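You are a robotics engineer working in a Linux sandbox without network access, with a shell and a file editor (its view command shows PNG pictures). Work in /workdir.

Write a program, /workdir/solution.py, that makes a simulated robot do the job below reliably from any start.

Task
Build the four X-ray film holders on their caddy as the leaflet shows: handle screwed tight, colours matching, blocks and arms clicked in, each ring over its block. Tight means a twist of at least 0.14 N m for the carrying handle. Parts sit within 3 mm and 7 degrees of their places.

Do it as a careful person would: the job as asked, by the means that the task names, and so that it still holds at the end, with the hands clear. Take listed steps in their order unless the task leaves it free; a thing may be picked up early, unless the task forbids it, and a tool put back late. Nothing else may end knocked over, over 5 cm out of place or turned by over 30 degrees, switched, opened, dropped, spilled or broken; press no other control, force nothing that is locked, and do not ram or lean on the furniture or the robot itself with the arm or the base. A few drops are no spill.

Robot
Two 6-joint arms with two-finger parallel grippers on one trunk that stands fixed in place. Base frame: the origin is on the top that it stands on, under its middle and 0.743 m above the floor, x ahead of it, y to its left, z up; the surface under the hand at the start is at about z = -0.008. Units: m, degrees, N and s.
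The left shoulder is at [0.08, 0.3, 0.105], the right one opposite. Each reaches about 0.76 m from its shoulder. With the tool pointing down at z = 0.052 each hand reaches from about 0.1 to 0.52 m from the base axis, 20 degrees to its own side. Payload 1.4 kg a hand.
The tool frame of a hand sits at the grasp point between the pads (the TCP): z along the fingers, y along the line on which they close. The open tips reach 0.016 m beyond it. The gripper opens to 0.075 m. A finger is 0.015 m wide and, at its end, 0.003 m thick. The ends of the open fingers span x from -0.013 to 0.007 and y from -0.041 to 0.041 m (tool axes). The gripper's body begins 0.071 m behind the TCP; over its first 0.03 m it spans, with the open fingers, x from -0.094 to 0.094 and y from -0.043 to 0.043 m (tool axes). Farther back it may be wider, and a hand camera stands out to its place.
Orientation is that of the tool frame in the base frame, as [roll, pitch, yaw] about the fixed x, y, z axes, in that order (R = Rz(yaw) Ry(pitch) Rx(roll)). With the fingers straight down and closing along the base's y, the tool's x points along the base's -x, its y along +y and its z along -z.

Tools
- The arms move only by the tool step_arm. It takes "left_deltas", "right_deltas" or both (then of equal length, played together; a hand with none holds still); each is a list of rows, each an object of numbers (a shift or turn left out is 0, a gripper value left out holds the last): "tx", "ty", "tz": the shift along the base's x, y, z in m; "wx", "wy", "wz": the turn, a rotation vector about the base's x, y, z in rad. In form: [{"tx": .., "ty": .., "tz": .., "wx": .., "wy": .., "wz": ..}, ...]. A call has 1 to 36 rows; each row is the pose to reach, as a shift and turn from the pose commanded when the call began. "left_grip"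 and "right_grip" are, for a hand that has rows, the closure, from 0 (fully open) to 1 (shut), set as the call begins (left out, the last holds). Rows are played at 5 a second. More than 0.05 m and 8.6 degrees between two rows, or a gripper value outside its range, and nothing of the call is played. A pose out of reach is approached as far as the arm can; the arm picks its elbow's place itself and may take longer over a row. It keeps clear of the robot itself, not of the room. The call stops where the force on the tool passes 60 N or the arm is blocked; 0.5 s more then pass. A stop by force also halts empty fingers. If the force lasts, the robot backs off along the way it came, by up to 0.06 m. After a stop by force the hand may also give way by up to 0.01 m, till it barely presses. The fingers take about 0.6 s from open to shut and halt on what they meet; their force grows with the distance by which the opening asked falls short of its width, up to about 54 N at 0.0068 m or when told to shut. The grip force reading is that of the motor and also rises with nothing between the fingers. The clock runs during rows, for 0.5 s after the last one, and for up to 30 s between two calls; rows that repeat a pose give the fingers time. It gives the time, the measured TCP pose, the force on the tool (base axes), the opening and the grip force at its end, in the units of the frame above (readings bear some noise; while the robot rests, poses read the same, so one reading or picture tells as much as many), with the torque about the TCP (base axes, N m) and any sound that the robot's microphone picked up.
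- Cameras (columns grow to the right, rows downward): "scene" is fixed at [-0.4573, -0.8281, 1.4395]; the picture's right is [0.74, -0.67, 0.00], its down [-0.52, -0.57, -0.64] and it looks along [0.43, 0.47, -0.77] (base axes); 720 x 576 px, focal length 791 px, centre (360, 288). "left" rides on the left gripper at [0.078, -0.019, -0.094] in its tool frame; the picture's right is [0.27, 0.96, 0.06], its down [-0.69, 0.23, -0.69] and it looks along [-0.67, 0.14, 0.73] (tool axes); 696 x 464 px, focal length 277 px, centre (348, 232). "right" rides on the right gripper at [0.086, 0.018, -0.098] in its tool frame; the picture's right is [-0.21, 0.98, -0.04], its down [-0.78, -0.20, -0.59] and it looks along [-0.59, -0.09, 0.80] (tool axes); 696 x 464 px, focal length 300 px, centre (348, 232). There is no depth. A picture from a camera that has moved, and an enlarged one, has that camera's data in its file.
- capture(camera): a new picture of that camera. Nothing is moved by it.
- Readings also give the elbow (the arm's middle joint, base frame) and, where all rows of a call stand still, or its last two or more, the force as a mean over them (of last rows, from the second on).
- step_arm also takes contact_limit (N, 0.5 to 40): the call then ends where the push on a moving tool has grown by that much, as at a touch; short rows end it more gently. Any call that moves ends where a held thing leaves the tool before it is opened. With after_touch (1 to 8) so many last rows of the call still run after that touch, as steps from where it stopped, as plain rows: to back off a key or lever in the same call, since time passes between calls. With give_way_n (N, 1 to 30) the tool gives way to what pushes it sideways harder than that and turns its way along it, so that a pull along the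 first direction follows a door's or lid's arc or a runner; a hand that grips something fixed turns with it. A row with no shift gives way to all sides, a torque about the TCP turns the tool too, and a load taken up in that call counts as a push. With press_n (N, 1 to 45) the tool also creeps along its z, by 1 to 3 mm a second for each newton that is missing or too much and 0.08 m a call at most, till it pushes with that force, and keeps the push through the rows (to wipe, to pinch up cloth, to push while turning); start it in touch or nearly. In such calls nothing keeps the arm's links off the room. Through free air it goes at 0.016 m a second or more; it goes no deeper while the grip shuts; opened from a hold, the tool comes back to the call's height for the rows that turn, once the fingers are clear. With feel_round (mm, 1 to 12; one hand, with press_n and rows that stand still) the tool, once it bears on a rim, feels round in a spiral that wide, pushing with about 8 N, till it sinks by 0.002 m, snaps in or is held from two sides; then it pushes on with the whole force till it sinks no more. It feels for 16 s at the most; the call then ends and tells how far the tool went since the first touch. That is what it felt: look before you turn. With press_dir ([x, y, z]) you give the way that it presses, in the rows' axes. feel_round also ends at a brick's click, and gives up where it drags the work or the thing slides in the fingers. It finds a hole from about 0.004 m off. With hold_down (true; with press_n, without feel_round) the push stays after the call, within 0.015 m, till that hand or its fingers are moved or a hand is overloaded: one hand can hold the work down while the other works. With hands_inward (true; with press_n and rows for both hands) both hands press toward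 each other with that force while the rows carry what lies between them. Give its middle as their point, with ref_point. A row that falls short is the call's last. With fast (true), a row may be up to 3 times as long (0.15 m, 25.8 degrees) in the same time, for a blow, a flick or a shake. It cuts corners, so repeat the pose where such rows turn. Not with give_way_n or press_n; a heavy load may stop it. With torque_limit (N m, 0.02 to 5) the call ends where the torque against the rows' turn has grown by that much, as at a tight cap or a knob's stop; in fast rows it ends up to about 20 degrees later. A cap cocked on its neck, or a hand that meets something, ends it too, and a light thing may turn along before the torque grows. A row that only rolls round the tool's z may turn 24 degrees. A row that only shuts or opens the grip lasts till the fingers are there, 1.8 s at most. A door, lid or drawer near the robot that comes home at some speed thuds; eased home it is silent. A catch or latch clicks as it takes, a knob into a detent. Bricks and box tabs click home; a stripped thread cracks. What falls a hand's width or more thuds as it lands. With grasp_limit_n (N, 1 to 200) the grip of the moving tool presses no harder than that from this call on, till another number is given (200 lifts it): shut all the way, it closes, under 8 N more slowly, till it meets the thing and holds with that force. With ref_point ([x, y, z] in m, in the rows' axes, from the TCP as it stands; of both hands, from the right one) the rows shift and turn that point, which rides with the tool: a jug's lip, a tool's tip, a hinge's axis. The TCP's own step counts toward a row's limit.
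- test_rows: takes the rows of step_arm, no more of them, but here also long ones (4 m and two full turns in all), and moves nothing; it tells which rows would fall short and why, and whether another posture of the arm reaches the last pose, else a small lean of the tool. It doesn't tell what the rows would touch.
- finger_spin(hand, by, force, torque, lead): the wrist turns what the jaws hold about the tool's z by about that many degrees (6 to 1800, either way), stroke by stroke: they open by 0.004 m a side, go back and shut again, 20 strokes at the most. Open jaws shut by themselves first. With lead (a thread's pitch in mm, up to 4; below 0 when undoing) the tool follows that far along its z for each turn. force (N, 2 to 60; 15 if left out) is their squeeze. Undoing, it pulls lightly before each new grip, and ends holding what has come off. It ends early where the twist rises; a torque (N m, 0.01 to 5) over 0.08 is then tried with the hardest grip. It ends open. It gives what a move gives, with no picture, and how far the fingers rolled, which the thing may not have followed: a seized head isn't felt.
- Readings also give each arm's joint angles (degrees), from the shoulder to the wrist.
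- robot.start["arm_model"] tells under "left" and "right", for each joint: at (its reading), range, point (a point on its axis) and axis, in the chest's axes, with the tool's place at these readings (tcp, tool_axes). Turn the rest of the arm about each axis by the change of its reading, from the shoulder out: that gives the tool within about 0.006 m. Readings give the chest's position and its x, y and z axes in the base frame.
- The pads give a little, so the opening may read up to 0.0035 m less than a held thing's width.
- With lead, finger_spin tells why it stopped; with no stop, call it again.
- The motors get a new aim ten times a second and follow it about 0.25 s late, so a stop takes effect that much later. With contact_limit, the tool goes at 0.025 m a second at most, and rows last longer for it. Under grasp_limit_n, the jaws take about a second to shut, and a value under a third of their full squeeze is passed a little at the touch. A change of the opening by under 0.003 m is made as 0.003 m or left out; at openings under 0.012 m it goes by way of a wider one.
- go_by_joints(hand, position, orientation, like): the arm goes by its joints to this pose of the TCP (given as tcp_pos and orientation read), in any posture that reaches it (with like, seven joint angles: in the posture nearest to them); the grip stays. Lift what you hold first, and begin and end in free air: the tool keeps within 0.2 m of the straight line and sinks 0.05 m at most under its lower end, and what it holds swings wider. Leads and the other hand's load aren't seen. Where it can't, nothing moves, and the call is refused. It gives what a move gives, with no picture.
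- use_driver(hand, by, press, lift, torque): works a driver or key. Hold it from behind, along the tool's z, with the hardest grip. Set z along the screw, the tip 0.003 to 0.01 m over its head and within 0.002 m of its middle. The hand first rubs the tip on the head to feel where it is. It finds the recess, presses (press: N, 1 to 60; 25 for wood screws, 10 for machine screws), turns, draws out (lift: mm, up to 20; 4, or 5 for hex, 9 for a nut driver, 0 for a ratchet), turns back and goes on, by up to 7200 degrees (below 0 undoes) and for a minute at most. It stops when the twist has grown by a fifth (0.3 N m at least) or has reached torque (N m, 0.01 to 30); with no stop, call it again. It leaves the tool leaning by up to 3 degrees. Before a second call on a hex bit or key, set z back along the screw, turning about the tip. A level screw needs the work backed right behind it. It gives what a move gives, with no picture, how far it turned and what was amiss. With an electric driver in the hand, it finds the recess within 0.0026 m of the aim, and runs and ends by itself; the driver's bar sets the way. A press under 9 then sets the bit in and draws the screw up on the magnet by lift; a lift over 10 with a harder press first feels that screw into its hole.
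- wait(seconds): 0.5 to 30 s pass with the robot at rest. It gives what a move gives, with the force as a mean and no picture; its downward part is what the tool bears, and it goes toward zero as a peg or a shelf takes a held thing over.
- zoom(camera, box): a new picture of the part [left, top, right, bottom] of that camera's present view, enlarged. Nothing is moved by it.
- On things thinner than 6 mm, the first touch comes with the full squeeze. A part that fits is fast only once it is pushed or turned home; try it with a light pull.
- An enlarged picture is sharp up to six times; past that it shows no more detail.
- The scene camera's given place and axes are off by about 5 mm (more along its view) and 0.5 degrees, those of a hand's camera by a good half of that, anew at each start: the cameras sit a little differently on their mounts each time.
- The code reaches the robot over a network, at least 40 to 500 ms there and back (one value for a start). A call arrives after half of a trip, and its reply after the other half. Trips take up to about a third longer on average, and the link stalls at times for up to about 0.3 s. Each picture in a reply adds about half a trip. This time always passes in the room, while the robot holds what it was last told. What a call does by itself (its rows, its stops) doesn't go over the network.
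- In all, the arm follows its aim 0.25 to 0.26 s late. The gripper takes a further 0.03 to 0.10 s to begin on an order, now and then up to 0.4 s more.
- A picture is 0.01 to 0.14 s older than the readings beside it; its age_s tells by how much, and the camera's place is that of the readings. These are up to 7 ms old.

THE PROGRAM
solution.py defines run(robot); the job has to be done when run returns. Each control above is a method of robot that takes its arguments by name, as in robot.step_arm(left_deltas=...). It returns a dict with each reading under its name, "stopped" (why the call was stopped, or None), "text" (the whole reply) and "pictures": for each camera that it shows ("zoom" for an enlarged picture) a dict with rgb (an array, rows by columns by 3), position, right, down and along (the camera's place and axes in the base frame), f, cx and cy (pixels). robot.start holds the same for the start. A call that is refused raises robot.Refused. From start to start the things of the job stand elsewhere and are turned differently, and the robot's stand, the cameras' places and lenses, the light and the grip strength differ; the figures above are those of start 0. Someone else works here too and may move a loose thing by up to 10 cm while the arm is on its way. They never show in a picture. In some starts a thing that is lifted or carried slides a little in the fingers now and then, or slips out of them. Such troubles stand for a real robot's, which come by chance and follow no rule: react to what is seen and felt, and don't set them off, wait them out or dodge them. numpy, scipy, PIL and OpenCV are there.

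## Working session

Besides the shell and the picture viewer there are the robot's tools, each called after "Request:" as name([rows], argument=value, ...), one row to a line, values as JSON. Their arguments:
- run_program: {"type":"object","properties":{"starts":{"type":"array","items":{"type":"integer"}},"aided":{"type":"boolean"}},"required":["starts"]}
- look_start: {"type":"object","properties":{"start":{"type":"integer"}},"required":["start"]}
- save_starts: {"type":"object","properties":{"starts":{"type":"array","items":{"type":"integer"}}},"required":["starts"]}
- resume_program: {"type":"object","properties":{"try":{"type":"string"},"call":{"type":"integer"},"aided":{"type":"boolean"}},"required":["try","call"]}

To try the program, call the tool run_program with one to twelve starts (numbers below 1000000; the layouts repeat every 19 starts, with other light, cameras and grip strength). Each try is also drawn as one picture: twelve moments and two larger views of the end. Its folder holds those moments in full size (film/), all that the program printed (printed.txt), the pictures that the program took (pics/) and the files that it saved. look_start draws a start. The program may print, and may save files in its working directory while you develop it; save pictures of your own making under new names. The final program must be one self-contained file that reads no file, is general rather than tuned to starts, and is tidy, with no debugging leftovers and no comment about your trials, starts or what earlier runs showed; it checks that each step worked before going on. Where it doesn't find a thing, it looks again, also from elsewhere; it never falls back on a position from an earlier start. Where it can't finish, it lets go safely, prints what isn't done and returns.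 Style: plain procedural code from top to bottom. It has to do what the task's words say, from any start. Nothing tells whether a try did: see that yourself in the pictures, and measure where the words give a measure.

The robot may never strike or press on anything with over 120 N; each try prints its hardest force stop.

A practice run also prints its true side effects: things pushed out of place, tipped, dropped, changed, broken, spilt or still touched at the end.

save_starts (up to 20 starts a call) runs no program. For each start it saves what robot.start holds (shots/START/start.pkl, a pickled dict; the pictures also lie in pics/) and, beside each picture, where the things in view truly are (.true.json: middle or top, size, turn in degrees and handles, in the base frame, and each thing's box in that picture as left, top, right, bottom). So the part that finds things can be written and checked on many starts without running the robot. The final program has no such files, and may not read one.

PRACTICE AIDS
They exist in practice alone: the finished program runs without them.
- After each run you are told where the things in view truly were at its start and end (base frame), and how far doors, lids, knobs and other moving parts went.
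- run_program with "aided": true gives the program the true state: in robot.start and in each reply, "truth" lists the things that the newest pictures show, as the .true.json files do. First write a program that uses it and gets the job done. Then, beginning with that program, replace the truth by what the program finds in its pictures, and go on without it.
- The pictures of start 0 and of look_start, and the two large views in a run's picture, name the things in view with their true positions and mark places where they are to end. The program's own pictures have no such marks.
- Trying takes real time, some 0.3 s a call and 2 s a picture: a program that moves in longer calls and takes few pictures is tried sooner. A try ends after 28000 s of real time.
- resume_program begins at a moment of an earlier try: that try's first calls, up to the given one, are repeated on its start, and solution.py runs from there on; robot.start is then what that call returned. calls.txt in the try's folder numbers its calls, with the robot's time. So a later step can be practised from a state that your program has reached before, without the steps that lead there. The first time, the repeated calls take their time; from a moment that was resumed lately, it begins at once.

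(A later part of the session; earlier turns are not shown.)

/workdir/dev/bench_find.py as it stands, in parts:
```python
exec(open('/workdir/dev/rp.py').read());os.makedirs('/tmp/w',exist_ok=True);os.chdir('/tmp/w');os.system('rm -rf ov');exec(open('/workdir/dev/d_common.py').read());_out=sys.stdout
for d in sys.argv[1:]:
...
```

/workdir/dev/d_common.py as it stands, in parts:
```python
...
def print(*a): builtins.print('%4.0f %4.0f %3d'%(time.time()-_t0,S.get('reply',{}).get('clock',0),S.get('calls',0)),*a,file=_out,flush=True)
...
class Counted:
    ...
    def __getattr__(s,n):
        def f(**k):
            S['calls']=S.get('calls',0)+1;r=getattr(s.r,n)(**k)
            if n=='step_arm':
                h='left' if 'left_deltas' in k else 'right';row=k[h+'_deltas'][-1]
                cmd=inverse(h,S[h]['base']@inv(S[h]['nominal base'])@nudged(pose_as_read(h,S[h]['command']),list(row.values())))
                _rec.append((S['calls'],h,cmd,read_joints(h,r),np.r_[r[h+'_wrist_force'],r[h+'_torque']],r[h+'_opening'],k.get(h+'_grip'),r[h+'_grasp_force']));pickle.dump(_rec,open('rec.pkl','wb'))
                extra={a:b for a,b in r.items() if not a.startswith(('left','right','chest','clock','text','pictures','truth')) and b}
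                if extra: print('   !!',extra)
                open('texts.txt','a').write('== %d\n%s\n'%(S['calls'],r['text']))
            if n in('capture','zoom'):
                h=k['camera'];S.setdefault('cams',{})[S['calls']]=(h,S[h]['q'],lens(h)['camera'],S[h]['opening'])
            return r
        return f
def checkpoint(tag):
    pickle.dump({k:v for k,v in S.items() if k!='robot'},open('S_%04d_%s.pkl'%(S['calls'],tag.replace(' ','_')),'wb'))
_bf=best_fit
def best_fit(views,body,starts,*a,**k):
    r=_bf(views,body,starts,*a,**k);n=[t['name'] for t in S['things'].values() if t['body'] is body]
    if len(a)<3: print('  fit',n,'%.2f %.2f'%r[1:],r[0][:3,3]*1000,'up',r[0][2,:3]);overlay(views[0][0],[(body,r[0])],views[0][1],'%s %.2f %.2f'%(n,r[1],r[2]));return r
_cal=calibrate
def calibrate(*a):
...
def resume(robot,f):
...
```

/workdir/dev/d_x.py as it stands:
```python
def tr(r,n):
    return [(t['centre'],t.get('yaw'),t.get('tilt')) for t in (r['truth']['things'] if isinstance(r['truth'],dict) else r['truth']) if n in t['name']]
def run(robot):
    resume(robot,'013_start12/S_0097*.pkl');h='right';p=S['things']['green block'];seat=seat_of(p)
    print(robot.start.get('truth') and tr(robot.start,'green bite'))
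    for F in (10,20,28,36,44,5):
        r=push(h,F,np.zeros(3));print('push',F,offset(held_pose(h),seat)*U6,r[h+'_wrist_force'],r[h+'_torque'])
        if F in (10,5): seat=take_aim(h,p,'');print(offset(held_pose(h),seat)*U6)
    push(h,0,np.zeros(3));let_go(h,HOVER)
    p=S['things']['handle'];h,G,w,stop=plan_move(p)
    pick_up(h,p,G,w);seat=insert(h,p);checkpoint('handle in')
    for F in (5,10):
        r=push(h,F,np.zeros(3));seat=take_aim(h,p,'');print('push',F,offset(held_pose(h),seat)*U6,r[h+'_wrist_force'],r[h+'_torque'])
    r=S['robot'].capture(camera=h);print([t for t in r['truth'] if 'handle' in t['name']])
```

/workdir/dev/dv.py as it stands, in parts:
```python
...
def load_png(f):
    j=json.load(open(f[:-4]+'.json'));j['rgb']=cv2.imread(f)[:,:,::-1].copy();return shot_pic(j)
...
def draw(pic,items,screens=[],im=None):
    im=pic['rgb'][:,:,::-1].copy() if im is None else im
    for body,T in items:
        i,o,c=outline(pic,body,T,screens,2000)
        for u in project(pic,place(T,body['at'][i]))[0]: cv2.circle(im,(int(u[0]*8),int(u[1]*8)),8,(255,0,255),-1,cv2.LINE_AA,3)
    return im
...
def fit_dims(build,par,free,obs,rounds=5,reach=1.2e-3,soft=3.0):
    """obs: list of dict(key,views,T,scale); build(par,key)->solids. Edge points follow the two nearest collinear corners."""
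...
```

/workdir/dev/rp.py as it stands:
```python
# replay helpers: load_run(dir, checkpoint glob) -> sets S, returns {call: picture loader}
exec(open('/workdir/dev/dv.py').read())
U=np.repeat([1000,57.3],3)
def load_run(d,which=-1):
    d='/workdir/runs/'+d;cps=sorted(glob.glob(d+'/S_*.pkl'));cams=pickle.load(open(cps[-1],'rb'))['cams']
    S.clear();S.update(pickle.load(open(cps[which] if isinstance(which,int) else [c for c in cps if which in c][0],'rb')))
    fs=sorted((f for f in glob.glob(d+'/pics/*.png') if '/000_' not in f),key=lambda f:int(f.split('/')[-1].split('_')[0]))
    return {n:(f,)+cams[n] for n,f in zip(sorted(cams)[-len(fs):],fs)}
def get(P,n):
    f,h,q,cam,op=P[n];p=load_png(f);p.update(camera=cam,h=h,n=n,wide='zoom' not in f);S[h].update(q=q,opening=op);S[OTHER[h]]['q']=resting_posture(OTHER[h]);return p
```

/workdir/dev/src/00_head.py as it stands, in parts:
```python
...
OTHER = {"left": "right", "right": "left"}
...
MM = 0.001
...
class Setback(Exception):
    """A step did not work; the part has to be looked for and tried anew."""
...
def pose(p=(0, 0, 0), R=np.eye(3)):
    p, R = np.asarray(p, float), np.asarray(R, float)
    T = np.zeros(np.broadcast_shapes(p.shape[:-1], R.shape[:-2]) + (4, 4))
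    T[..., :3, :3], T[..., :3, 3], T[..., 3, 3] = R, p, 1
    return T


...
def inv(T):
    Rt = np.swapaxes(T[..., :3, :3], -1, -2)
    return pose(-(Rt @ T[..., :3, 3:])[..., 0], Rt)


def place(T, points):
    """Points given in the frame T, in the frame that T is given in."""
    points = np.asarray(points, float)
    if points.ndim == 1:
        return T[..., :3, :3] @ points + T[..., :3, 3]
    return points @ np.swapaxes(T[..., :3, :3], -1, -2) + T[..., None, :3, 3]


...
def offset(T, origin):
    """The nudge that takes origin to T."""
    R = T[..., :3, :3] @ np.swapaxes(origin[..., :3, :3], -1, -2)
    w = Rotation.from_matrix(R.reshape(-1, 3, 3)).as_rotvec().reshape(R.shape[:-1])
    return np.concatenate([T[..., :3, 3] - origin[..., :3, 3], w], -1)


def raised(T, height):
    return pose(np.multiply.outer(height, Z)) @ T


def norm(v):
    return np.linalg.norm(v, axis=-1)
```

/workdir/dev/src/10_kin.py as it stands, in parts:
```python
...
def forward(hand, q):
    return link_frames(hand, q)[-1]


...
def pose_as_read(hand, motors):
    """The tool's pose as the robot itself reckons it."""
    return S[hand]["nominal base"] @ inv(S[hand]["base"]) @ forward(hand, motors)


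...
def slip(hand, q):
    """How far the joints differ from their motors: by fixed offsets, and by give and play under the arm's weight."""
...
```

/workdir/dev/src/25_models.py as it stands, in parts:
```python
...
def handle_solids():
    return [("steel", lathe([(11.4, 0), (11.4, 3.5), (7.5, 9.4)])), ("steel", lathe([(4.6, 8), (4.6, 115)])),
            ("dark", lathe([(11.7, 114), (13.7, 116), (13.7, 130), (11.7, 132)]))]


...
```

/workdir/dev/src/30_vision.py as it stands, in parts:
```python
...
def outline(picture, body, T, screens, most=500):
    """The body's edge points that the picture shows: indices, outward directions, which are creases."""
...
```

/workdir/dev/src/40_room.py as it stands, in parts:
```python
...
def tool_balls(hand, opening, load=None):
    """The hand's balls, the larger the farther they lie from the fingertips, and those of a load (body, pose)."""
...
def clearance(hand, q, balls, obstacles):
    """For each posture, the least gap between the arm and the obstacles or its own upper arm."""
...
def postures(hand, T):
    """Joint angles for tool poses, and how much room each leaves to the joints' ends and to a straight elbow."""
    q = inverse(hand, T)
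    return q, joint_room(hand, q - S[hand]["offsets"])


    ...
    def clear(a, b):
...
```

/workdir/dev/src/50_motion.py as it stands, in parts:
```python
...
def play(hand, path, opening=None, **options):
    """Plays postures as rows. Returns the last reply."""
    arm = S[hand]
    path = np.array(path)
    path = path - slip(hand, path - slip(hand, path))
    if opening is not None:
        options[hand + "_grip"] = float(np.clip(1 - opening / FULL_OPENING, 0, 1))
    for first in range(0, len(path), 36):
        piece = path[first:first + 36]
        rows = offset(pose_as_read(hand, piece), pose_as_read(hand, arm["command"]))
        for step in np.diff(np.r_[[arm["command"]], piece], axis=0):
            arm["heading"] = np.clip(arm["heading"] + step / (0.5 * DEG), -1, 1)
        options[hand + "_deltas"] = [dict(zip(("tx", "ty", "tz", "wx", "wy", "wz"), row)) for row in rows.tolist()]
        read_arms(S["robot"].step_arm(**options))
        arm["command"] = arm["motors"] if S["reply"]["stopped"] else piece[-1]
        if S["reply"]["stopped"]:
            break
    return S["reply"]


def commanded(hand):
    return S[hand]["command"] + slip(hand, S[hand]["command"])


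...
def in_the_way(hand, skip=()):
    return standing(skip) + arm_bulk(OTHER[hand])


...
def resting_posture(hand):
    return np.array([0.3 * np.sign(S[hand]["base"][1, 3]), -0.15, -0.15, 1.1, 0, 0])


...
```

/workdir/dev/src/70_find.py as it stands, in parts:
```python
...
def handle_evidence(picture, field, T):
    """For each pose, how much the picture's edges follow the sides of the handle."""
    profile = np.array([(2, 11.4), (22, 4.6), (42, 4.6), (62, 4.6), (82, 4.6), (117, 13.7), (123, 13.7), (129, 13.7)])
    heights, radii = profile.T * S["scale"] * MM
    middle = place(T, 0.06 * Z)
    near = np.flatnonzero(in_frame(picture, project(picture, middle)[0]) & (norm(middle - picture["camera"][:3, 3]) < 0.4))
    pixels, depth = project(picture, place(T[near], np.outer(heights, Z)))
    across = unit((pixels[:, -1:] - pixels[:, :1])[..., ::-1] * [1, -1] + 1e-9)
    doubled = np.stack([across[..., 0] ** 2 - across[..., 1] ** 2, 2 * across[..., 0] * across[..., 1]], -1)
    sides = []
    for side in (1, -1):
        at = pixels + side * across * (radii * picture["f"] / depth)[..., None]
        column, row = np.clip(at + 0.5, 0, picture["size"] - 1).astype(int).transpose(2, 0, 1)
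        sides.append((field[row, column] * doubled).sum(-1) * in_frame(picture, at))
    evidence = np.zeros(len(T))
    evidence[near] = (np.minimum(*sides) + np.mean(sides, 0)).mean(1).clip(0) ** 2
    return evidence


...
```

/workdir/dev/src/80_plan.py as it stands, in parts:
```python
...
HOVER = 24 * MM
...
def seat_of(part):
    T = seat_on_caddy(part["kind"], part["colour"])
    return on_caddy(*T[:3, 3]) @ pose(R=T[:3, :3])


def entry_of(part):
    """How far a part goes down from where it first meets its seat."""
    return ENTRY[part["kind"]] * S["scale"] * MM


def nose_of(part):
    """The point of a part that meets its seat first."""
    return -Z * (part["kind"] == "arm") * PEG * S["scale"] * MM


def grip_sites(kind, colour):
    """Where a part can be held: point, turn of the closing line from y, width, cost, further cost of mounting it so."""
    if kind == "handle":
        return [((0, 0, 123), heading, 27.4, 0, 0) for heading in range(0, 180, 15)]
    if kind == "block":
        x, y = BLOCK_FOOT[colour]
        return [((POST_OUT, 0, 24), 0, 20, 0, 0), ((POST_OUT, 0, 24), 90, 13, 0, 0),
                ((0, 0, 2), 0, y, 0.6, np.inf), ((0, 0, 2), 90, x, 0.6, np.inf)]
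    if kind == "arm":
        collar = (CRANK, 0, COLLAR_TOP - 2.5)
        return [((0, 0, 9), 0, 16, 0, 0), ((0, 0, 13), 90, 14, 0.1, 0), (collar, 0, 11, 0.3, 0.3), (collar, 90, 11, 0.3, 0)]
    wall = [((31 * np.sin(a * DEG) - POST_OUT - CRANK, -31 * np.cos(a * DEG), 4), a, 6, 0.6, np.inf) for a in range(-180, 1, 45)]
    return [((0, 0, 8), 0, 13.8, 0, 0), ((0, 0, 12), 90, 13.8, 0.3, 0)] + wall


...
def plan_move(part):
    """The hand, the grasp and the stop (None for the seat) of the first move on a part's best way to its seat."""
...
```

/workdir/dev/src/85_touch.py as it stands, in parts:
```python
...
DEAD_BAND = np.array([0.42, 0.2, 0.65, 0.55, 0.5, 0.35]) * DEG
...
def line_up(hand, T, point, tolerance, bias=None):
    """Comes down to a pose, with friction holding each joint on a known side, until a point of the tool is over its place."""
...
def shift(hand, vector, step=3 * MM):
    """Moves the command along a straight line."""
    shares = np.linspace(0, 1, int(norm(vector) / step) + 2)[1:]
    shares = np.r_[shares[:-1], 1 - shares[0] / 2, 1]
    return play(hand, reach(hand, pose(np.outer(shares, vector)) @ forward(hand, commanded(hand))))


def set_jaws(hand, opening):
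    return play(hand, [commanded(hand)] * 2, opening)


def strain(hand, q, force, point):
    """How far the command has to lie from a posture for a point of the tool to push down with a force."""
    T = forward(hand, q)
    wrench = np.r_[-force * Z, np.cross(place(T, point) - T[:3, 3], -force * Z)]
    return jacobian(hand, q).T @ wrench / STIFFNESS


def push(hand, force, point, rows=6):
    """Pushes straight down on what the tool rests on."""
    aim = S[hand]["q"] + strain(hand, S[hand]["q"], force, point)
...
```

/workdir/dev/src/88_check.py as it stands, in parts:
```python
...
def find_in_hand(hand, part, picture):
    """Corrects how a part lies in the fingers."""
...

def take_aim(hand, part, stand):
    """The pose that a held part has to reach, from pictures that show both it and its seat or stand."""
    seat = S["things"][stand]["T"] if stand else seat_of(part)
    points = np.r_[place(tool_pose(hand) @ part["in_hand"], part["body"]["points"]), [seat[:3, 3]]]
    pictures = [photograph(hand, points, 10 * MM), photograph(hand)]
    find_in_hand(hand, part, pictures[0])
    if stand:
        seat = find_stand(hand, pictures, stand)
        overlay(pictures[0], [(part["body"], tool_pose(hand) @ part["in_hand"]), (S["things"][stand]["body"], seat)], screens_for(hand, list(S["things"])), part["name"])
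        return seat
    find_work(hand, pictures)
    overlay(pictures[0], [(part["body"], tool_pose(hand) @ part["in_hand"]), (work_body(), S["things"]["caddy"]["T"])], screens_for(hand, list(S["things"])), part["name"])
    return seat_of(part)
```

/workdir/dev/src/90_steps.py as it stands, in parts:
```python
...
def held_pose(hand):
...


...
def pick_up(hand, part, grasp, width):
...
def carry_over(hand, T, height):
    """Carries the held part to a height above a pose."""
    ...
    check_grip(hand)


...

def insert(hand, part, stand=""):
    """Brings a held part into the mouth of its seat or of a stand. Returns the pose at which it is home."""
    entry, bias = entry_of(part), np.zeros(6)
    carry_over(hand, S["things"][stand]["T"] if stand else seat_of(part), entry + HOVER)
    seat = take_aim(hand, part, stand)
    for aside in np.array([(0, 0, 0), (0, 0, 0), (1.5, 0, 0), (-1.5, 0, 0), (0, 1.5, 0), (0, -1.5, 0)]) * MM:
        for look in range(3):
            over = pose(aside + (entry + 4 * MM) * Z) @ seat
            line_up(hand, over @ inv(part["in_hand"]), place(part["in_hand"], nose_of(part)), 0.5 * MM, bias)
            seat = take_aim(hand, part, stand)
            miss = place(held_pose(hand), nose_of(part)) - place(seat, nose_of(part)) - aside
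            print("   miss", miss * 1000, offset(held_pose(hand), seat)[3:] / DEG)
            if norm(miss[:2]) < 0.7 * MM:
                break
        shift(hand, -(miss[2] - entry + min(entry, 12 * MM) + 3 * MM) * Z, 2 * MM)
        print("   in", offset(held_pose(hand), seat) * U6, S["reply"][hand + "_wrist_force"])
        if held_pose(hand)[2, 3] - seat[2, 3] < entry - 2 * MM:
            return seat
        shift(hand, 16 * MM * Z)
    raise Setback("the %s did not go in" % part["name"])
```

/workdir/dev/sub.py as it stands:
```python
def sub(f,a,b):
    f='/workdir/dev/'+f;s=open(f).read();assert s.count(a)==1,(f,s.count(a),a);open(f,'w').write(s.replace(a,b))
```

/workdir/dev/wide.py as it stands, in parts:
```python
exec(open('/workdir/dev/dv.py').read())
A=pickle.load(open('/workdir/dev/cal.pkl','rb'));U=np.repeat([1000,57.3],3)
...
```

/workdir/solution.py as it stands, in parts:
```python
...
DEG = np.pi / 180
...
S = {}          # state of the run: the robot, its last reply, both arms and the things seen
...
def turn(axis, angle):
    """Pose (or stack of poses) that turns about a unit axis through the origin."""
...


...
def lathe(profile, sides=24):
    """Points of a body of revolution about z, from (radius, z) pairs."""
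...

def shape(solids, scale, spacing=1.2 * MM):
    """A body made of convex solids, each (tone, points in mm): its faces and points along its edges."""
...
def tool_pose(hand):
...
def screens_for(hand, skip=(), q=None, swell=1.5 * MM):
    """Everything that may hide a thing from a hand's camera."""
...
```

Request:
resume_program(try="013_start12", call=97, aided=true)

```text
start 12: the program crashed; ended at 199 s after 3 calls; force stops 0; side effects: xr block green is still touched; picture: runs/014_start12/film.png
truly, at the start (base frame, m): blue aiming ring middle [0.485, 0.294, 0.006], turned -1.0 degrees; yellow aiming ring middle [0.473, -0.379, 0.004], turned -149.0 degrees; red aiming ring middle [0.181, 0.311, 0.005], turned 6.0 degrees; green aiming ring middle [0.223, -0.466, -0.001], turned 98.0 degrees; carrying handle middle [0.369, 0.134, 0.062], turned -81.0 degrees; blue bite block middle [0.18, 0.019, 0.008], turned -83.0 degrees; blue aiming arm middle [0.375, 0.362, 0.002], turned 44.0 degrees; yellow bite block middle [0.269, -0.244, 0.015], turned -45.0 degrees; yellow aiming arm middle [0.285, -0.281, 0.007], turned -165.0 degrees; red bite block middle [0.171, 0.136, 0.012], turned 136.0 degrees; red aiming arm middle [0.31, 0.204, 0.007], turned 164.0 degrees; green bite block middle [0.205, -0.187, 0.015], turned -110.0 degrees; green aiming arm middle [0.371, -0.257, 0.044], turned 130.0 degrees; film holder work board middle [0.325, -0.045, 0.004], turned -93.0 degrees; holder caddy middle [0.326, -0.018, 0.013], turned -93.0 degrees; leaflet middle [0.59, -0.039, 0.125], turned -92.0 degrees
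truly, at the end (base frame, m): blue aiming ring middle [0.485, 0.294, 0.006], turned -1.0 degrees; yellow aiming ring middle [0.473, -0.379, 0.004], turned -149.0 degrees; red aiming ring middle [0.181, 0.311, 0.005], turned 6.0 degrees; green aiming ring middle [0.223, -0.466, -0.001], turned 98.0 degrees; carrying handle middle [0.369, 0.134, 0.062], turned -81.0 degrees; blue bite block middle [0.18, 0.019, 0.008], turned -83.0 degrees; blue aiming arm middle [0.375, 0.362, 0.002], turned 44.0 degrees; yellow bite block middle [0.269, -0.244, 0.015], turned -45.0 degrees; yellow aiming arm middle [0.285, -0.281, 0.007], turned -165.0 degrees; red bite block middle [0.171, 0.136, 0.012], turned 136.0 degrees; red aiming arm middle [0.31, 0.204, 0.007], turned 164.0 degrees; green bite block middle [0.279, -0.068, 0.03], turned -93.0 degrees; green aiming arm middle [0.371, -0.257, 0.044], turned 130.0 degrees; film holder work board middle [0.325, -0.045, 0.004], turned -93.0 degrees; holder caddy middle [0.326, -0.018, 0.013], turned -93.0 degrees; leaflet middle [0.59, -0.039, 0.125], turned -92.0 degrees
Traceback (most recent call last):
  File "solution.py", line 1777, in run
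    if F in (10,5): seat=take_aim(h,p,'');print(offset(held_pose(h),seat)*U6)
                         ~~~~~~~~^^^^^^^^
  File "solution.py", line 1616, in take_aim
    find_in_hand(hand, part, pictures[0])
    ~~~~~~~~~~~~^^^^^^^^^^^^^^^^^^^^^^^^^
  File "solution.py", line 1604, in find_in_hand
    T, score, _ = best_fit(views, part["body"], starts, 5 * MM, [4 * MM] * 3 + [5 * DEG] * 3, 1.0)
    ^^^^^^^^^^^
TypeError: cannot unpack non-iterable NoneType object
```

```bash
cd /workdir/runs/014_start12; cut -c6-470 log.txt | grep -v ' line '; head -3 calls.txt; tail -2 calls.txt;  head -3 ../013_start12/calls.txt; grep -c . calls.txt
```

```text
 194  97 [([0.279, -0.068, 0.03], -93.0, 0)]
 197  98 push 10 [ 0.39  0.37 -0.71  0.31  0.34 -0.24] [-1.1, -0.9, 7.5] [0.02, 0.01, 0.02]
1 2.0 s step_arm
2 3.8 s step_arm
3 6.1 s step_arm
99 197.8 s zoom
100 198.3 s capture
1 2.0 s step_arm
2 3.8 s step_arm
3 6.1 s step_arm
100
```

```bash
cd /workdir/dev; python3 - <<'E'
exec(open('sub.py').read())
sub('d_common.py',"%(n,r[1],r[2]));return r","%(n,r[1],r[2]))\n    return r")
E
./mk d_x.py
```

```text
(no output)
```

Request:
resume_program(try="013_start12", call=97, aided=true)

```text
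start 12: the program crashed; ended at 199 s after 3 calls; force stops 0; side effects: xr block green is still touched; picture: runs/015_start12/film.png
truly, at the start (base frame, m): blue aiming ring middle [0.485, 0.294, 0.006], turned -1.0 degrees; yellow aiming ring middle [0.473, -0.379, 0.004], turned -149.0 degrees; red aiming ring middle [0.181, 0.311, 0.005], turned 6.0 degrees; green aiming ring middle [0.223, -0.466, -0.001], turned 98.0 degrees; carrying handle middle [0.369, 0.134, 0.062], turned -81.0 degrees; blue bite block middle [0.18, 0.019, 0.008], turned -83.0 degrees; blue aiming arm middle [0.375, 0.362, 0.002], turned 44.0 degrees; yellow bite block middle [0.269, -0.244, 0.015], turned -45.0 degrees; yellow aiming arm middle [0.285, -0.281, 0.007], turned -165.0 degrees; red bite block middle [0.171, 0.136, 0.012], turned 136.0 degrees; red aiming arm middle [0.31, 0.204, 0.007], turned 164.0 degrees; green bite block middle [0.205, -0.187, 0.015], turned -110.0 degrees; green aiming arm middle [0.371, -0.257, 0.044], turned 130.0 degrees; film holder work board middle [0.325, -0.045, 0.004], turned -93.0 degrees; holder caddy middle [0.326, -0.018, 0.013], turned -93.0 degrees; leaflet middle [0.59, -0.039, 0.125], turned -92.0 degrees
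truly, at the end (base frame, m): blue aiming ring middle [0.485, 0.294, 0.006], turned -1.0 degrees; yellow aiming ring middle [0.473, -0.379, 0.004], turned -149.0 degrees; red aiming ring middle [0.181, 0.311, 0.005], turned 6.0 degrees; green aiming ring middle [0.223, -0.466, -0.001], turned 98.0 degrees; carrying handle middle [0.369, 0.134, 0.062], turned -81.0 degrees; blue aiming arm middle [0.375, 0.362, 0.002], turned 44.0 degrees; yellow bite block middle [0.269, -0.244, 0.015], turned -45.0 degrees; yellow aiming arm middle [0.285, -0.281, 0.007], turned -165.0 degrees; red aiming arm middle [0.31, 0.204, 0.007], turned 164.0 degrees; green bite block middle [0.279, -0.068, 0.03], turned -93.0 degrees; green aiming arm middle [0.371, -0.257, 0.044], turned 130.0 degrees; film holder work board middle [0.325, -0.045, 0.004], turned -93.0 degrees; holder caddy middle [0.326, -0.018, 0.013], turned -93.0 degrees; leaflet middle [0.59, -0.039, 0.125], turned -92.0 degrees
Traceback (most recent call last):
  File "solution.py", line 1778, in run
    if F in (10,5): seat=take_aim(h,p,'');print(offset(held_pose(h),seat)*U6)
                         ~~~~~~~~^^^^^^^^
  File "solution.py", line 1616, in take_aim
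    find_in_hand(hand, part, pictures[0])
    ~~~~~~~~~~~~^^^^^^^^^^^^^^^^^^^^^^^^^
  File "solution.py", line 1607, in find_in_hand
    raise Setback("the %s is not seen in the fingers" % part["name"])
<run_path>.Setback: the green block is not seen in the fingers
```

```bash
cd /workdir/runs/015_start12; cut -c6-470 log.txt | grep -v ' line '
```

```text
 194  97 [([0.279, -0.068, 0.03], -93.0, 0)]
 197  98 push 10 [ 0.59  0.21 -0.71  0.34  0.34 -0.26] [-1.1, -0.7, 7.5] [0.01, 0.01, 0.02]
 197 100    hand [ -9.37  -0.    -1.51   0.02 -22.55  -0.03] 0.05
```

```bash
cd /workdir/dev; sed -i '/if F in (10,5)/d; s/^def run(robot)/def main(robot)/' d_x.py; cat > d_tail.py <<'E'
_run=globals().get('main') or run
def run(robot):
    try: _run(robot)
    except Exception: print(traceback.format_exc(limit=-3));builtins.print('CRASH')
E
sed -i 's/d_common.py $1/d_common.py $1 d_tail.py/' mk; ./mk d_x.py
```

```text
(no output)
```

Request:
resume_program(try="013_start12", call=97, aided=true)

```text
start 12: the program ran to its end; ended at 328 s after 63 calls; force stops 0; side effects: xr handle is still touched; picture: runs/016_start12/film.png
truly, at the start (base frame, m): blue aiming ring middle [0.485, 0.294, 0.006], turned -1.0 degrees; yellow aiming ring middle [0.473, -0.379, 0.004], turned -149.0 degrees; red aiming ring middle [0.181, 0.311, 0.005], turned 6.0 degrees; green aiming ring middle [0.223, -0.466, -0.001], turned 98.0 degrees; carrying handle middle [0.369, 0.134, 0.062], turned -81.0 degrees; blue bite block middle [0.18, 0.019, 0.008], turned -83.0 degrees; blue aiming arm middle [0.375, 0.362, 0.002], turned 44.0 degrees; yellow bite block middle [0.269, -0.244, 0.015], turned -45.0 degrees; yellow aiming arm middle [0.285, -0.281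, 0.007], turned -165.0 degrees; red bite block middle [0.171, 0.136, 0.012], turned 136.0 degrees; red aiming arm middle [0.31, 0.204, 0.007], turned 164.0 degrees; green bite block middle [0.205, -0.187, 0.015], turned -110.0 degrees; green aiming arm middle [0.371, -0.257, 0.044], turned 130.0 degrees; film holder work board middle [0.325, -0.045, 0.004], turned -93.0 degrees; holder caddy middle [0.326, -0.018, 0.013], turned -93.0 degrees; leaflet middle [0.59, -0.039, 0.125], turned -92.0 degrees
truly, at the end (base frame, m): blue aiming ring middle [0.485, 0.294, 0.006], turned -1.0 degrees; yellow aiming ring middle [0.473, -0.379, 0.004], turned -149.0 degrees; red aiming ring middle [0.181, 0.311, 0.005], turned 6.0 degrees; green aiming ring middle [0.223, -0.466, -0.001], turned 98.0 degrees; carrying handle middle [0.34, -0.019, 0.076], turned -81.0 degrees; blue bite block middle [0.18, 0.019, 0.008], turned -83.0 degrees; blue aiming arm middle [0.375, 0.362, 0.002], turned 44.0 degrees; yellow bite block middle [0.269, -0.244, 0.015], turned -45.0 degrees; yellow aiming arm middle [0.285, -0.281, 0.007], turned -165.0 degrees; red aiming arm middle [0.31, 0.204, 0.007], turned 164.0 degrees; green aiming arm middle [0.371, -0.257, 0.044], turned 130.0 degrees; holder caddy middle [0.326, -0.018, 0.013], turned -93.0 degrees; film holder work board middle [0.325, -0.045, 0.004], turned -93.0 degrees; leaflet middle [0.59, -0.039, 0.125], turned -92.0 degrees
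```

```bash
cd /workdir/runs/016_start12; cut -c6-470 log.txt | grep -v ' line '
```

```text
 194  97 [([0.279, -0.068, 0.03], -93.0, 0)]
 197  98 push 10 [ 0.39  0.37 -0.71  0.31  0.34 -0.24] [-1.1, -0.9, 7.5] [0.02, 0.01, 0.02]
 200  99 push 20 [ 0.57  0.05 -1.79  0.23  0.43 -0.3 ] [-0.5, -0.9, 18.2] [0.12, 0.02, -0.02]
 202 100 push 28 [ 0.46 -0.3  -3.77 -0.03  0.63 -0.29] [-1.8, -2.3, 27.1] [0.21, -0.02, -0.02]
 204 101 push 36 [-1.91 -2.25 -7.91 -0.64  1.21 -0.12] [-0.6, -0.3, 31.7] [0.2, 0.1, -0.02]
 204 102    !! {'heard': 'snap'}
 206 102 push 44 [-2.11 -2.75 -9.72 -0.91  1.29 -0.16] [-1.1, -2.2, 41.1] [0.22, -0.25, -0.02]
 209 103 push 5 [ 0.36  0.05 -2.08 -0.    0.46 -0.2 ] [-1.7, -2.6, 9.5] [0.08, -0.29, -0.03]
 222 109   fit ['handle'] 0.81 0.00 [354.31 137.26   2.13] up [-0.03 -0.01  1.  ]
 222 109    seen [-0.73 -0.45  1.46 -0.21  1.51 -1.44] open 35.1 34.8
 228 111    down [ 0.57 -0.72 -2.34 -0.05 -0.16 -0.01]
 229 112    shut [ 0.47 -0.42 -2.63  0.06 -0.16 -0.07] open 25.2 25.8
 234 116    hand [-4.14  2.22  2.53 -1.2  -1.54 -0.46] 0.51
 234 116    work [ 0.   -0.52  0.27 -0.01 -0.03  0.08] 0.99
 241 120    hand [ 8.28  0.03 -4.8  -0.    3.66  0.67] 0.49
 241 120    work [-0.06  0.12  0.43 -0.03 -0.   -0.1 ] 0.98
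 241 120    miss [-9.71  0.36 13.38] [ 0.72  3.8  -0.84]
 258 127    hand [-2.1   0.33  1.29  0.12 -0.9   0.57] 0.50
 258 127    work [ 0.04 -0.21  0.69 -0.03 -0.03  0.03] 0.99
 258 127    miss [ 1.69  0.94 12.21] [-0.01 -0.8  -0.61]
 272 133    hand [-3.79 -0.25  2.53  0.69 -1.36  0.13] 0.48
 272 133    work [-0.19 -0.09  0.21 -0.03  0.   -0.05] 0.98
 272 133    miss [ 4.32 -0.08 13.74] [-0.62 -1.29 -0.01]
 276 134    in [ 4.54 -0.54 10.18 -1.31 -2.16 -0.5 ] [1.4, -1.8, 7.5]
 294 142    hand [ 7.53 -0.1  -4.84  0.06  3.06  1.26] 0.48
 294 142    work [ 0.19  0.29  0.38 -0.03 -0.   -0.03] 0.99
 294 142    miss [-9.1  -0.49 15.02] [ 0.55  3.02 -1.33]
 301 146    hand [10.81 -2.05 -7.97  0.09  4.35 -1.37] 0.42
 301 146    work [-0.09 -0.01  0.37 -0.02 -0.    0.1 ] 0.99
 301 146    miss [-12.69  -1.67  17.15] [-0.98  4.28  0.84]
 315 152    hand [-20.51   1.41  13.86  -0.65  -8.56  -1.03] 0.50
 315 152    work [-0.28  0.12  0.24  0.   -0.01 -0.05] 0.98
 315 152    miss [25.59  0.36 15.29] [-0.48 -8.74  1.45]
 320 153    in [26.09 -0.11  0.54 -0.52 -9.01  1.01] [2.0, -3.4, 3.1]
 322 156    hand [ 0.55 -0.34  0.05 -0.42  0.54 -0.1 ] 0.55
 322 156    work [-0.02  0.59 -0.47  0.01  0.05 -0.07] 0.99
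 322 156 push 5 [24.92 -1.27  0.59 -0.33 -8.64  1.22] [1.3, -1.3, 4.3] [0.01, 0.0, 0.02]
 326 159    hand [ 0.88 -0.18 -1.41 -0.02 -0.62  0.28] 0.48
 326 159    work [-1.9  -0.58 -1.46  0.02  0.14 -0.24] 0.99
 326 159 push 10 [23.44 -1.51  1.32 -0.21 -9.1   1.02] [0.9, -0.2, 8.1] [-0.02, -0.05, -0.03]
 326 160 [{'name': 'carrying handle', 'centre': [0.34, -0.019, 0.076], 'size': [0.026, 0.026, 0.124], 'yaw': -81.0, 'tilt': 9, 'foot_top_z': [0.013, 0.14]}]
```

```bash
cd /workdir/runs/016_start12; python3 - <<'E'
import cv2,glob,numpy as np
fs=sorted(glob.glob('ov/*'))[1:9];print(fs)
cv2.imwrite('/tmp/m.png',np.hstack([cv2.resize(cv2.imread(f)[:,290:430],None,fx=1.25,fy=1.25) for f in fs]))
E
```

```text
['ov/0115.jpg', 'ov/0119.jpg', 'ov/0126.jpg', 'ov/0132.jpg', 'ov/0141.jpg', 'ov/0145.jpg', 'ov/0151.jpg', 'ov/0155.jpg']
```

View /tmp/m.png

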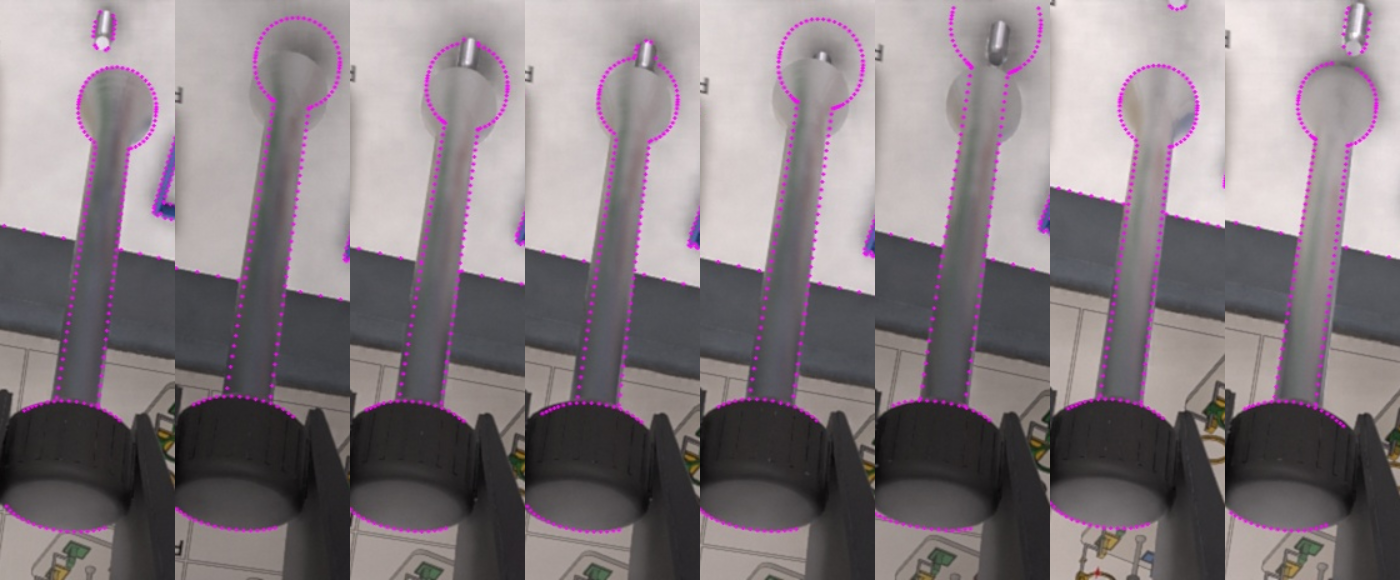

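```bash
cd /workdir/dev
cat > /tmp/t.py <<'E'
exec(open('/workdir/dev/rp.py').read());os.chdir('/tmp/w');exec(open('/workdir/dev/d_common.py').read());_out=sys.stdout
def build(p,k): return [("steel", lathe([(p['rf'], 0), (p['rf'], p['hf']), (7.5, 9.4)])), ("steel", lathe([(p['rs'], 8), (p['rs2'], 115)])),("dark", lathe([(p['rk']-2, p['k0']), (p['rk'], p['k0']+2), (p['rk'], 130), (p['rk']-2, 132)]))]
par=dict(rf=11.2,hf=3.5,rs=5.3,rs2=5.3,rk=13.7,k0=114);obs=[]
for d,ns in(('016_start12',{115:0,151:0,155:0}),('013_start12',{114:0,120:0,127:0})):
    fs=sorted(glob.glob('/workdir/runs/'+d+'/S_*'));P=load_run(d);p=S['things']['handle'];p['body']=shape(build(par,0),S['scale']);ih=p['in_hand']
    for n in ns:
        if n not in P: continue
        pic=get(P,n);v=[(pic,screens_for('left',['handle']))]
        st=tool_pose('left')@turn(Y,np.arange(-16,6,2)*DEG)@ih
        T,sc,_=_bf(v,p['body'],st,.004,[.004]*3+[.1]*3,1.0);obs.append(dict(key=0,views=v,T=T,scale=S['scale']))
fit_dims(build,par,['rf','rs','rs2','rk','k0'],obs,reach=.0005)
cv2.imwrite('/tmp/m.png',np.hstack([cv2.resize(draw(o['views'][0][0],[(o['body'],o['T'])],o['views'][0][1])[:,290:440],None,fx=1.3,fy=1.3) for o in obs]))
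E
python3 /tmp/t.py
```

```text
   3  268 132 rf=10.92(0.11) rs=5.46(0.07) rs2=5.10(0.13) rk=14.39(0.29) k0=116.50(1.02)
   3  268 132 rms [0.33 0.4  0.28 0.33 0.59] q [0.99 0.96 0.98 0.99 0.77]
```

View /tmp/m.png

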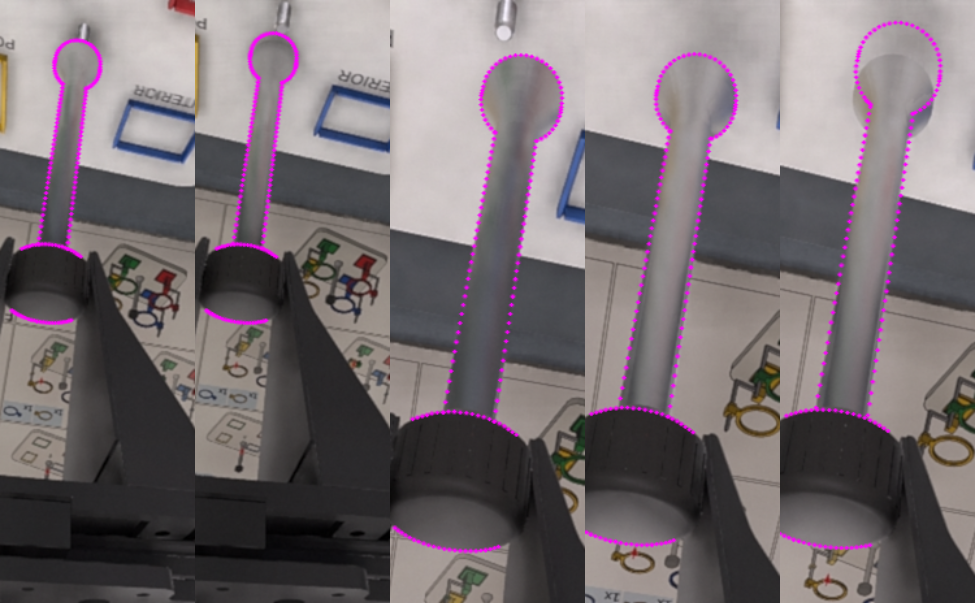

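```bash
cd /workdir/dev; python3 - <<'E'
exec(open('sub.py').read())
sub('src/25_models.py','''[("steel", lathe([(11.4, 0), (11.4, 3.5), (7.5, 9.4)])), ("steel", lathe([(4.6, 8), (4.6, 115)])),
            ("dark", lathe([(11.7, 114), (13.7, 116), (13.7, 130), (11.7, 132)]))]''','''[("steel", lathe([(11, 0), (11, 3.5), (7.5, 9.4)], 96)), ("steel", lathe([(5.2, 8), (5.2, 116)])),
            ("dark", lathe([(12, 115.5), (14, 117.5), (14, 130), (12, 132)]))]''')
sub('src/70_find.py','[(2, 11.4), (22, 4.6), (42, 4.6), (62, 4.6), (82, 4.6), (117, 13.7), (123, 13.7), (129, 13.7)]','[(2, 11), (22, 5), (42, 5), (62, 5), (82, 5), (118, 14), (123, 14), (129, 14)]')
sub('src/80_plan.py','((0, 0, 123), heading, 27.4, 0, 0)','((0, 0, 124), heading, 28, 0, 0)')
sub('src/88_check.py','def take_aim(hand, part, stand):','def take_aim(hand, part, stand, part_too=True):')
sub('src/88_check.py','    find_in_hand(hand, part, pictures[0])\n','    if part_too:\n        find_in_hand(hand, part, pictures[0])\n')
s=open('src/90_steps.py').read();a=s.index('def insert(')
s=s[:a]+'''def height_over(hand, seat):
    nose = nose_of(S[hand]["held"])
    return place(held_pose(hand), nose)[2] - place(seat, nose)[2]


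def insert(hand, part, stand=""):
    """Lowers a held part into its seat or into a stand. Returns the pose at which it is home."""
    entry, nose, bias = entry_of(part), nose_of(part), np.zeros(6)
    seat = S["things"][stand]["T"] if stand else seat_of(part)
    for aside in np.array([(0, 0, 0), (0, 0, 0), (1.5, 0, 0), (-1.5, 0, 0), (0, 1.5, 0), (0, -1.5, 0)]) * MM:
        carry_over(hand, seat, entry + HOVER)
        seat = take_aim(hand, part, stand)
        for _ in range(3):
            over = pose(aside + (entry + 4 * MM) * Z) @ seat
            line_up(hand, over @ inv(part["in_hand"]), place(part["in_hand"], nose), 0.6 * MM, bias)
            # Close over the caddy the handle's foot mirrors it and has no outline.
            seat = take_aim(hand, part, stand, part["kind"] != "handle")
            miss = place(held_pose(hand), nose) - place(seat, nose) - aside
            print("   miss", miss * 1000, offset(held_pose(hand), seat)[3:] / DEG)
            if norm(miss[:2]) < 0.9 * MM:
                break
        shift(hand, -(miss[2] - entry + min(entry, 12 * MM) + 3 * MM) * Z, 2 * MM)
        print("   in", offset(held_pose(hand), seat) * U6, S["reply"][hand + "_wrist_force"])
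        if height_over(hand, seat) < entry - 2 * MM:
            return seat
        shift(hand, (entry + HOVER - place(forward(hand, commanded(hand)) @ part["in_hand"] - seat, nose)[2]) * Z, 5 * MM)
    raise Setback("the %s did not go in" % part["name"])


'''
open('src/90_steps.py','w').write(s)
sub('d_common.py',"S[h]['opening'])\n","S[h]['opening']);_cams[S['calls']]=S['cams'][S['calls']]+(S[h]['held'] and (S[h]['held']['name'],S[h]['held']['in_hand']),{n:t['T'] for n,t in S['things'].items()});pickle.dump(_cams,open('cams.pkl','wb'))\n")
sub('d_common.py',"_rec=[]","_rec=[];_cams={}")
E
cat > rp.py <<'E'
# replay helpers: load_run(dir, checkpoint tag) -> sets S, returns {call: picture record}; get(P,n) -> picture, sets arm, held part and things' poses
exec(open('/workdir/dev/dv.py').read())
U=np.repeat([1000,57.3],3)
def load_run(d,which=-1):
    d='/workdir/runs/'+d;cps=sorted(glob.glob(d+'/S_*.pkl'))
    cams=pickle.load(open(d+'/cams.pkl','rb')) if os.path.exists(d+'/cams.pkl') else pickle.load(open(cps[-1],'rb'))['cams']
    S.clear();S.update(pickle.load(open(cps[which] if isinstance(which,int) else [c for c in cps if which in c][0],'rb')))
    fs=sorted((f for f in glob.glob(d+'/pics/*.png') if '/000_' not in f),key=lambda f:int(f.split('/')[-1].split('_')[0]))
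    return {n:(f,)+cams[n] for n,f in zip(sorted(cams)[-len(fs):],fs)}
def get(P,n):
    f,h,q,cam,op=P[n][:5];p=load_png(f);p.update(camera=cam,h=h,n=n,wide='zoom' not in f);S[h].update(q=q,opening=op);S[OTHER[h]]['q']=resting_posture(OTHER[h])
    if len(P[n])>5:
        held,Ts=P[n][5:];S[OTHER[h]]['held']=None;S[h]['held']=held and S['things'][held[0]]
        if held: S[h]['held']['in_hand']=held[1]
        for k,T in Ts.items(): S['things'][k]['T']=T
    return p
E
cat > src/92_screw.py <<'E'
# ---------------------------------------------------------------- screwing

STROKE_STEP = 7.5 * DEG


def round_stud(T, angles):
    stud = pose(S["things"]["caddy"]["T"][:3, 3])
    return stud @ turn(Z, angles) @ inv(stud) @ T


def free_arc(hand, T, sense, opening):
    """The postures through which the tool can swing round the stud from a pose, in one sense."""
    q, room = postures(hand, round_stud(T, sense * STROKE_STEP * np.arange(33)))
    gaps = clearance(hand, np.nan_to_num(q), tool_balls(hand, opening), in_the_way(hand, ["handle"]))
    return q[:1 + ((room > 3 * DEG) & (gaps > 6 * MM))[1:].cumprod().sum()]


def led(hand, q, force):
    """Commands that take the arm along postures against its friction while it pushes down."""
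    lead = DEAD_BAND * np.clip(np.diff(q, axis=0) / (0.3 * DEG), -1, 1)
    return q[1:] + lead + [strain(hand, posture, force, np.zeros(3)) for posture in q[1:]]


E
cat > d_x.py <<'E'
def tr(h):
    r=S['robot'].capture(camera=h);return [(t['centre'],t.get('yaw'),t.get('tilt')) for t in r['truth'] if t['name'] in('carrying handle','holder caddy')]
def main(robot):
    resume(robot,'012_start12/S_*stock.pkl')
    p=S['things']['handle'];h,G,w,stop=plan_move(p)
    pick_up(h,p,G,w);seat=insert(h,p);checkpoint('handle in');print(tr(h))
    def rep(t): r=S['reply'];print(t,(held_pose(h)-seat)[:3,3]*1000,'%.0f'%(offset(held_pose(h),seat)[5]/DEG),r[h+'_wrist_force'],r[h+'_torque'],(S[h]['command']-S[h]['motors'])/DEG)
    push(h,7,np.zeros(3));rep('push');print(tr(h))
    T=raised(seat,height_over(h,seat))@inv(p['in_hand'])
    for k in range(9):
        q=free_arc(h,T,-1,w+.016)
        for i in range(0,len(q)-1,6):
            play(h,led(h,q[i:i+7],6));rep('turn')
        print(k,len(q),tr(h));checkpoint('stroke');z=height_over(h,seat)
        play(h,[q[-1]]*2);set_jaws(h,w+.016)
        q=free_arc(h,forward(h,q[-1]),1,w+.016);play(h,led(h,q,0));T=forward(h,q[-1]);T[2,3]=(raised(seat,z)@inv(p['in_hand']))[2,3];set_jaws(h,0)
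E
./mk d_x.py
```

```text
(no output)
```

Request:
resume_program(try="012_start12", call=80, aided=true)

```text
start 12: the program ran to its end; ended at 211 s after 28 calls; force stops 0; side effects: xr handle is still touched; picture: runs/017_start12/film.png
truly, at the start (base frame, m): blue aiming ring middle [0.485, 0.294, 0.006], turned -1.0 degrees; yellow aiming ring middle [0.473, -0.379, 0.004], turned -149.0 degrees; red aiming ring middle [0.181, 0.311, 0.005], turned 6.0 degrees; green aiming ring middle [0.223, -0.466, -0.001], turned 98.0 degrees; carrying handle middle [0.369, 0.134, 0.062], turned -81.0 degrees; blue bite block middle [0.18, 0.019, 0.008], turned -83.0 degrees; blue aiming arm middle [0.375, 0.362, 0.002], turned 44.0 degrees; yellow bite block middle [0.269, -0.244, 0.015], turned -45.0 degrees; yellow aiming arm middle [0.285, -0.281, 0.007], turned -165.0 degrees; red bite block middle [0.171, 0.136, 0.012], turned 136.0 degrees; red aiming arm middle [0.31, 0.204, 0.007], turned 164.0 degrees; green bite block middle [0.205, -0.187, 0.015], turned -110.0 degrees; green aiming arm middle [0.371, -0.257, 0.044], turned 130.0 degrees; film holder work board middle [0.325, -0.045, 0.004], turned -93.0 degrees; holder caddy middle [0.326, -0.018, 0.013], turned -93.0 degrees; leaflet middle [0.59, -0.039, 0.125], turned -92.0 degrees
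truly, at the end (base frame, m): blue aiming ring middle [0.485, 0.294, 0.006], turned -1.0 degrees; yellow aiming ring middle [0.473, -0.379, 0.004], turned -149.0 degrees; red aiming ring middle [0.181, 0.311, 0.005], turned 6.0 degrees; green aiming ring middle [0.223, -0.466, -0.001], turned 98.0 degrees; carrying handle middle [0.326, -0.018, 0.079], turned 153.0 degrees; blue bite block middle [0.18, 0.019, 0.008], turned -83.0 degrees; blue aiming arm middle [0.375, 0.362, 0.002], turned 44.0 degrees; yellow bite block middle [0.269, -0.244, 0.015], turned -45.0 degrees; yellow aiming arm middle [0.285, -0.281, 0.007], turned -165.0 degrees; red aiming arm middle [0.31, 0.204, 0.007], turned 164.0 degrees; green bite block middle [0.205, -0.187, 0.015], turned -110.0 degrees; green aiming arm middle [0.371, -0.257, 0.044], turned 130.0 degrees; holder caddy middle [0.326, -0.018, 0.013], turned -93.0 degrees; film holder work board middle [0.325, -0.045, 0.004], turned -93.0 degrees; leaflet middle [0.59, -0.039, 0.125], turned -92.0 degrees
CRASH
```

```bash
cd /workdir/runs/017_start12; cut -c10-200 log.txt | grep -v ' line ' | tr -s ' '
```

```text
 82 fit ['handle'] 0.92 0.00 [357.14 138.26 2.89] up [ 0.01 -0. 1. ]
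 82 seen [-2.69 -0.5 2.24 0.34 -0.8 -3.01] open 35.1 35.3
 85 down [-0.31 -0.17 -0.7 0.21 0.15 -0.35]
 86 shut [-0.22 -0.28 -0.97 0.36 0.06 -0.44] open 25.2 26.3
 90 hand [-0.58 0.12 1.1 -0.48 -0.32 -0.56] 0.74
 90 work [-0.41 -0.28 0.17 0. -0.01 -0.06] 0.99
 95 work [ 0.36 -0.07 0.26 -0.01 -0.01 -0.05] 0.99
 95 miss [ 0.19 0.46 13.55] [ 0.26 -0.14 0. ]
 96 in [-0.99 0.31 3.31 0.04 -0.39 -0.29] [2.4, -4.3, 4.7]
 97 [([0.326, -0.018, 0.079], -80.0, 0), ([0.326, -0.018, 0.013], -93.0, 0)]
 98 push [-1.28 1.05 2.57] -0 [-1.1, 1.5, 4.5] [0.15, -0.04, -0.01] [-0.01 1.88 1.31 1.43 -0.6 -0.08]
 99 [([0.326, -0.018, 0.079], -81.0, 0), ([0.326, -0.018, 0.013], -93.0, 0)]
 100 turn [-2.77 3.02 2. ] -45 [-2.4, -0.4, 5.7] [0.16, -0.06, 0.1] [ 0.23 1.34 2.11 0.24 -0.41 0.37]
 101 turn [-0.21 5.15 2.39] -90 [-6.6, 3.7, 0.2] [-0.06, -0.57, 0.1] [ 0.25 0.79 2.21 -0.21 -0.5 -0.2 ]
 102 turn [1.63 4.07 2.55] -128 [-4.4, 3.9, 1.2] [0.07, -0.13, 0.1] [-0.09 1.21 1.47 -0.31 -0.51 0.25]
 103 0 18 [([0.326, -0.018, 0.079], 152.0, 0), ([0.326, -0.018, 0.013], -93.0, 0)]
 108 Traceback (most recent call last):
lls']=S.get('calls',0)+1;r=getattr(s.r,n)(**k)
 ~~~~~~~~~~~~~~^^^^^
n self._answer()
 ~~~~~~~~~~~~^^
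 Refused(got["refused"])
row 1 steps farther than a row can; nothing moved
```

```bash
cd /workdir/dev; python3 - <<'E'
exec(open('sub.py').read())
sub('src/50_motion.py','''    path = path - slip(hand, path - slip(hand, path))
''','''    path = np.r_[[arm["command"]], path - slip(hand, path - slip(hand, path))]
    moves = offset(pose_as_read(hand, path[1:]), pose_as_read(hand, path[:-1]))
    splits = np.maximum(norm(moves[:, :3]) / 0.045, norm(moves[:, 3:]) / (8.2 * DEG)).astype(int)
    path = np.concatenate([np.linspace(a, b, n + 2 + (n > 1))[1:] for a, b, n in zip(path, path[1:], splits)])
''')
E
cat > d_x.py <<'E'
def tr(h):
    r=S['robot'].capture(camera=h);return [(t['foot_top_z'],t['centre'][2],t.get('yaw'),t.get('tilt')) for t in r['truth'] if t['name'] in('carrying handle','holder caddy')]
def main(robot):
    resume(robot,'017_start12/S_*handle_in.pkl')
    p=S['things']['handle'];h='left';w=p['width'];seat=seat_of(p)
    def rep(t,q): r=S['reply'];print(t,offset(tool_pose(h),forward(h,q))*U6,'%.1f'%(height_over(h,seat)*1000),r[h+'_wrist_force'],r[h+'_torque'])
    T=raised(seat,height_over(h,seat))@inv(p['in_hand'])
    for k in range(9):
        q=free_arc(h,T,-1,w+.016)
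        for i in range(0,len(q)-1,9):
            play(h,led(h,q[i:i+10],5));rep('turn',q[i:i+10][-1])
        print(k,len(q),tr(h));checkpoint('stroke');z=height_over(h,seat)
        play(h,[q[-1]]*2);set_jaws(h,w+.016)
        q=free_arc(h,forward(h,q[-1]),1,w+.016);play(h,led(h,q,0));T=forward(h,q[-1]);set_jaws(h,0)
E
./mk d_x.py
```

```text
(no output)
```

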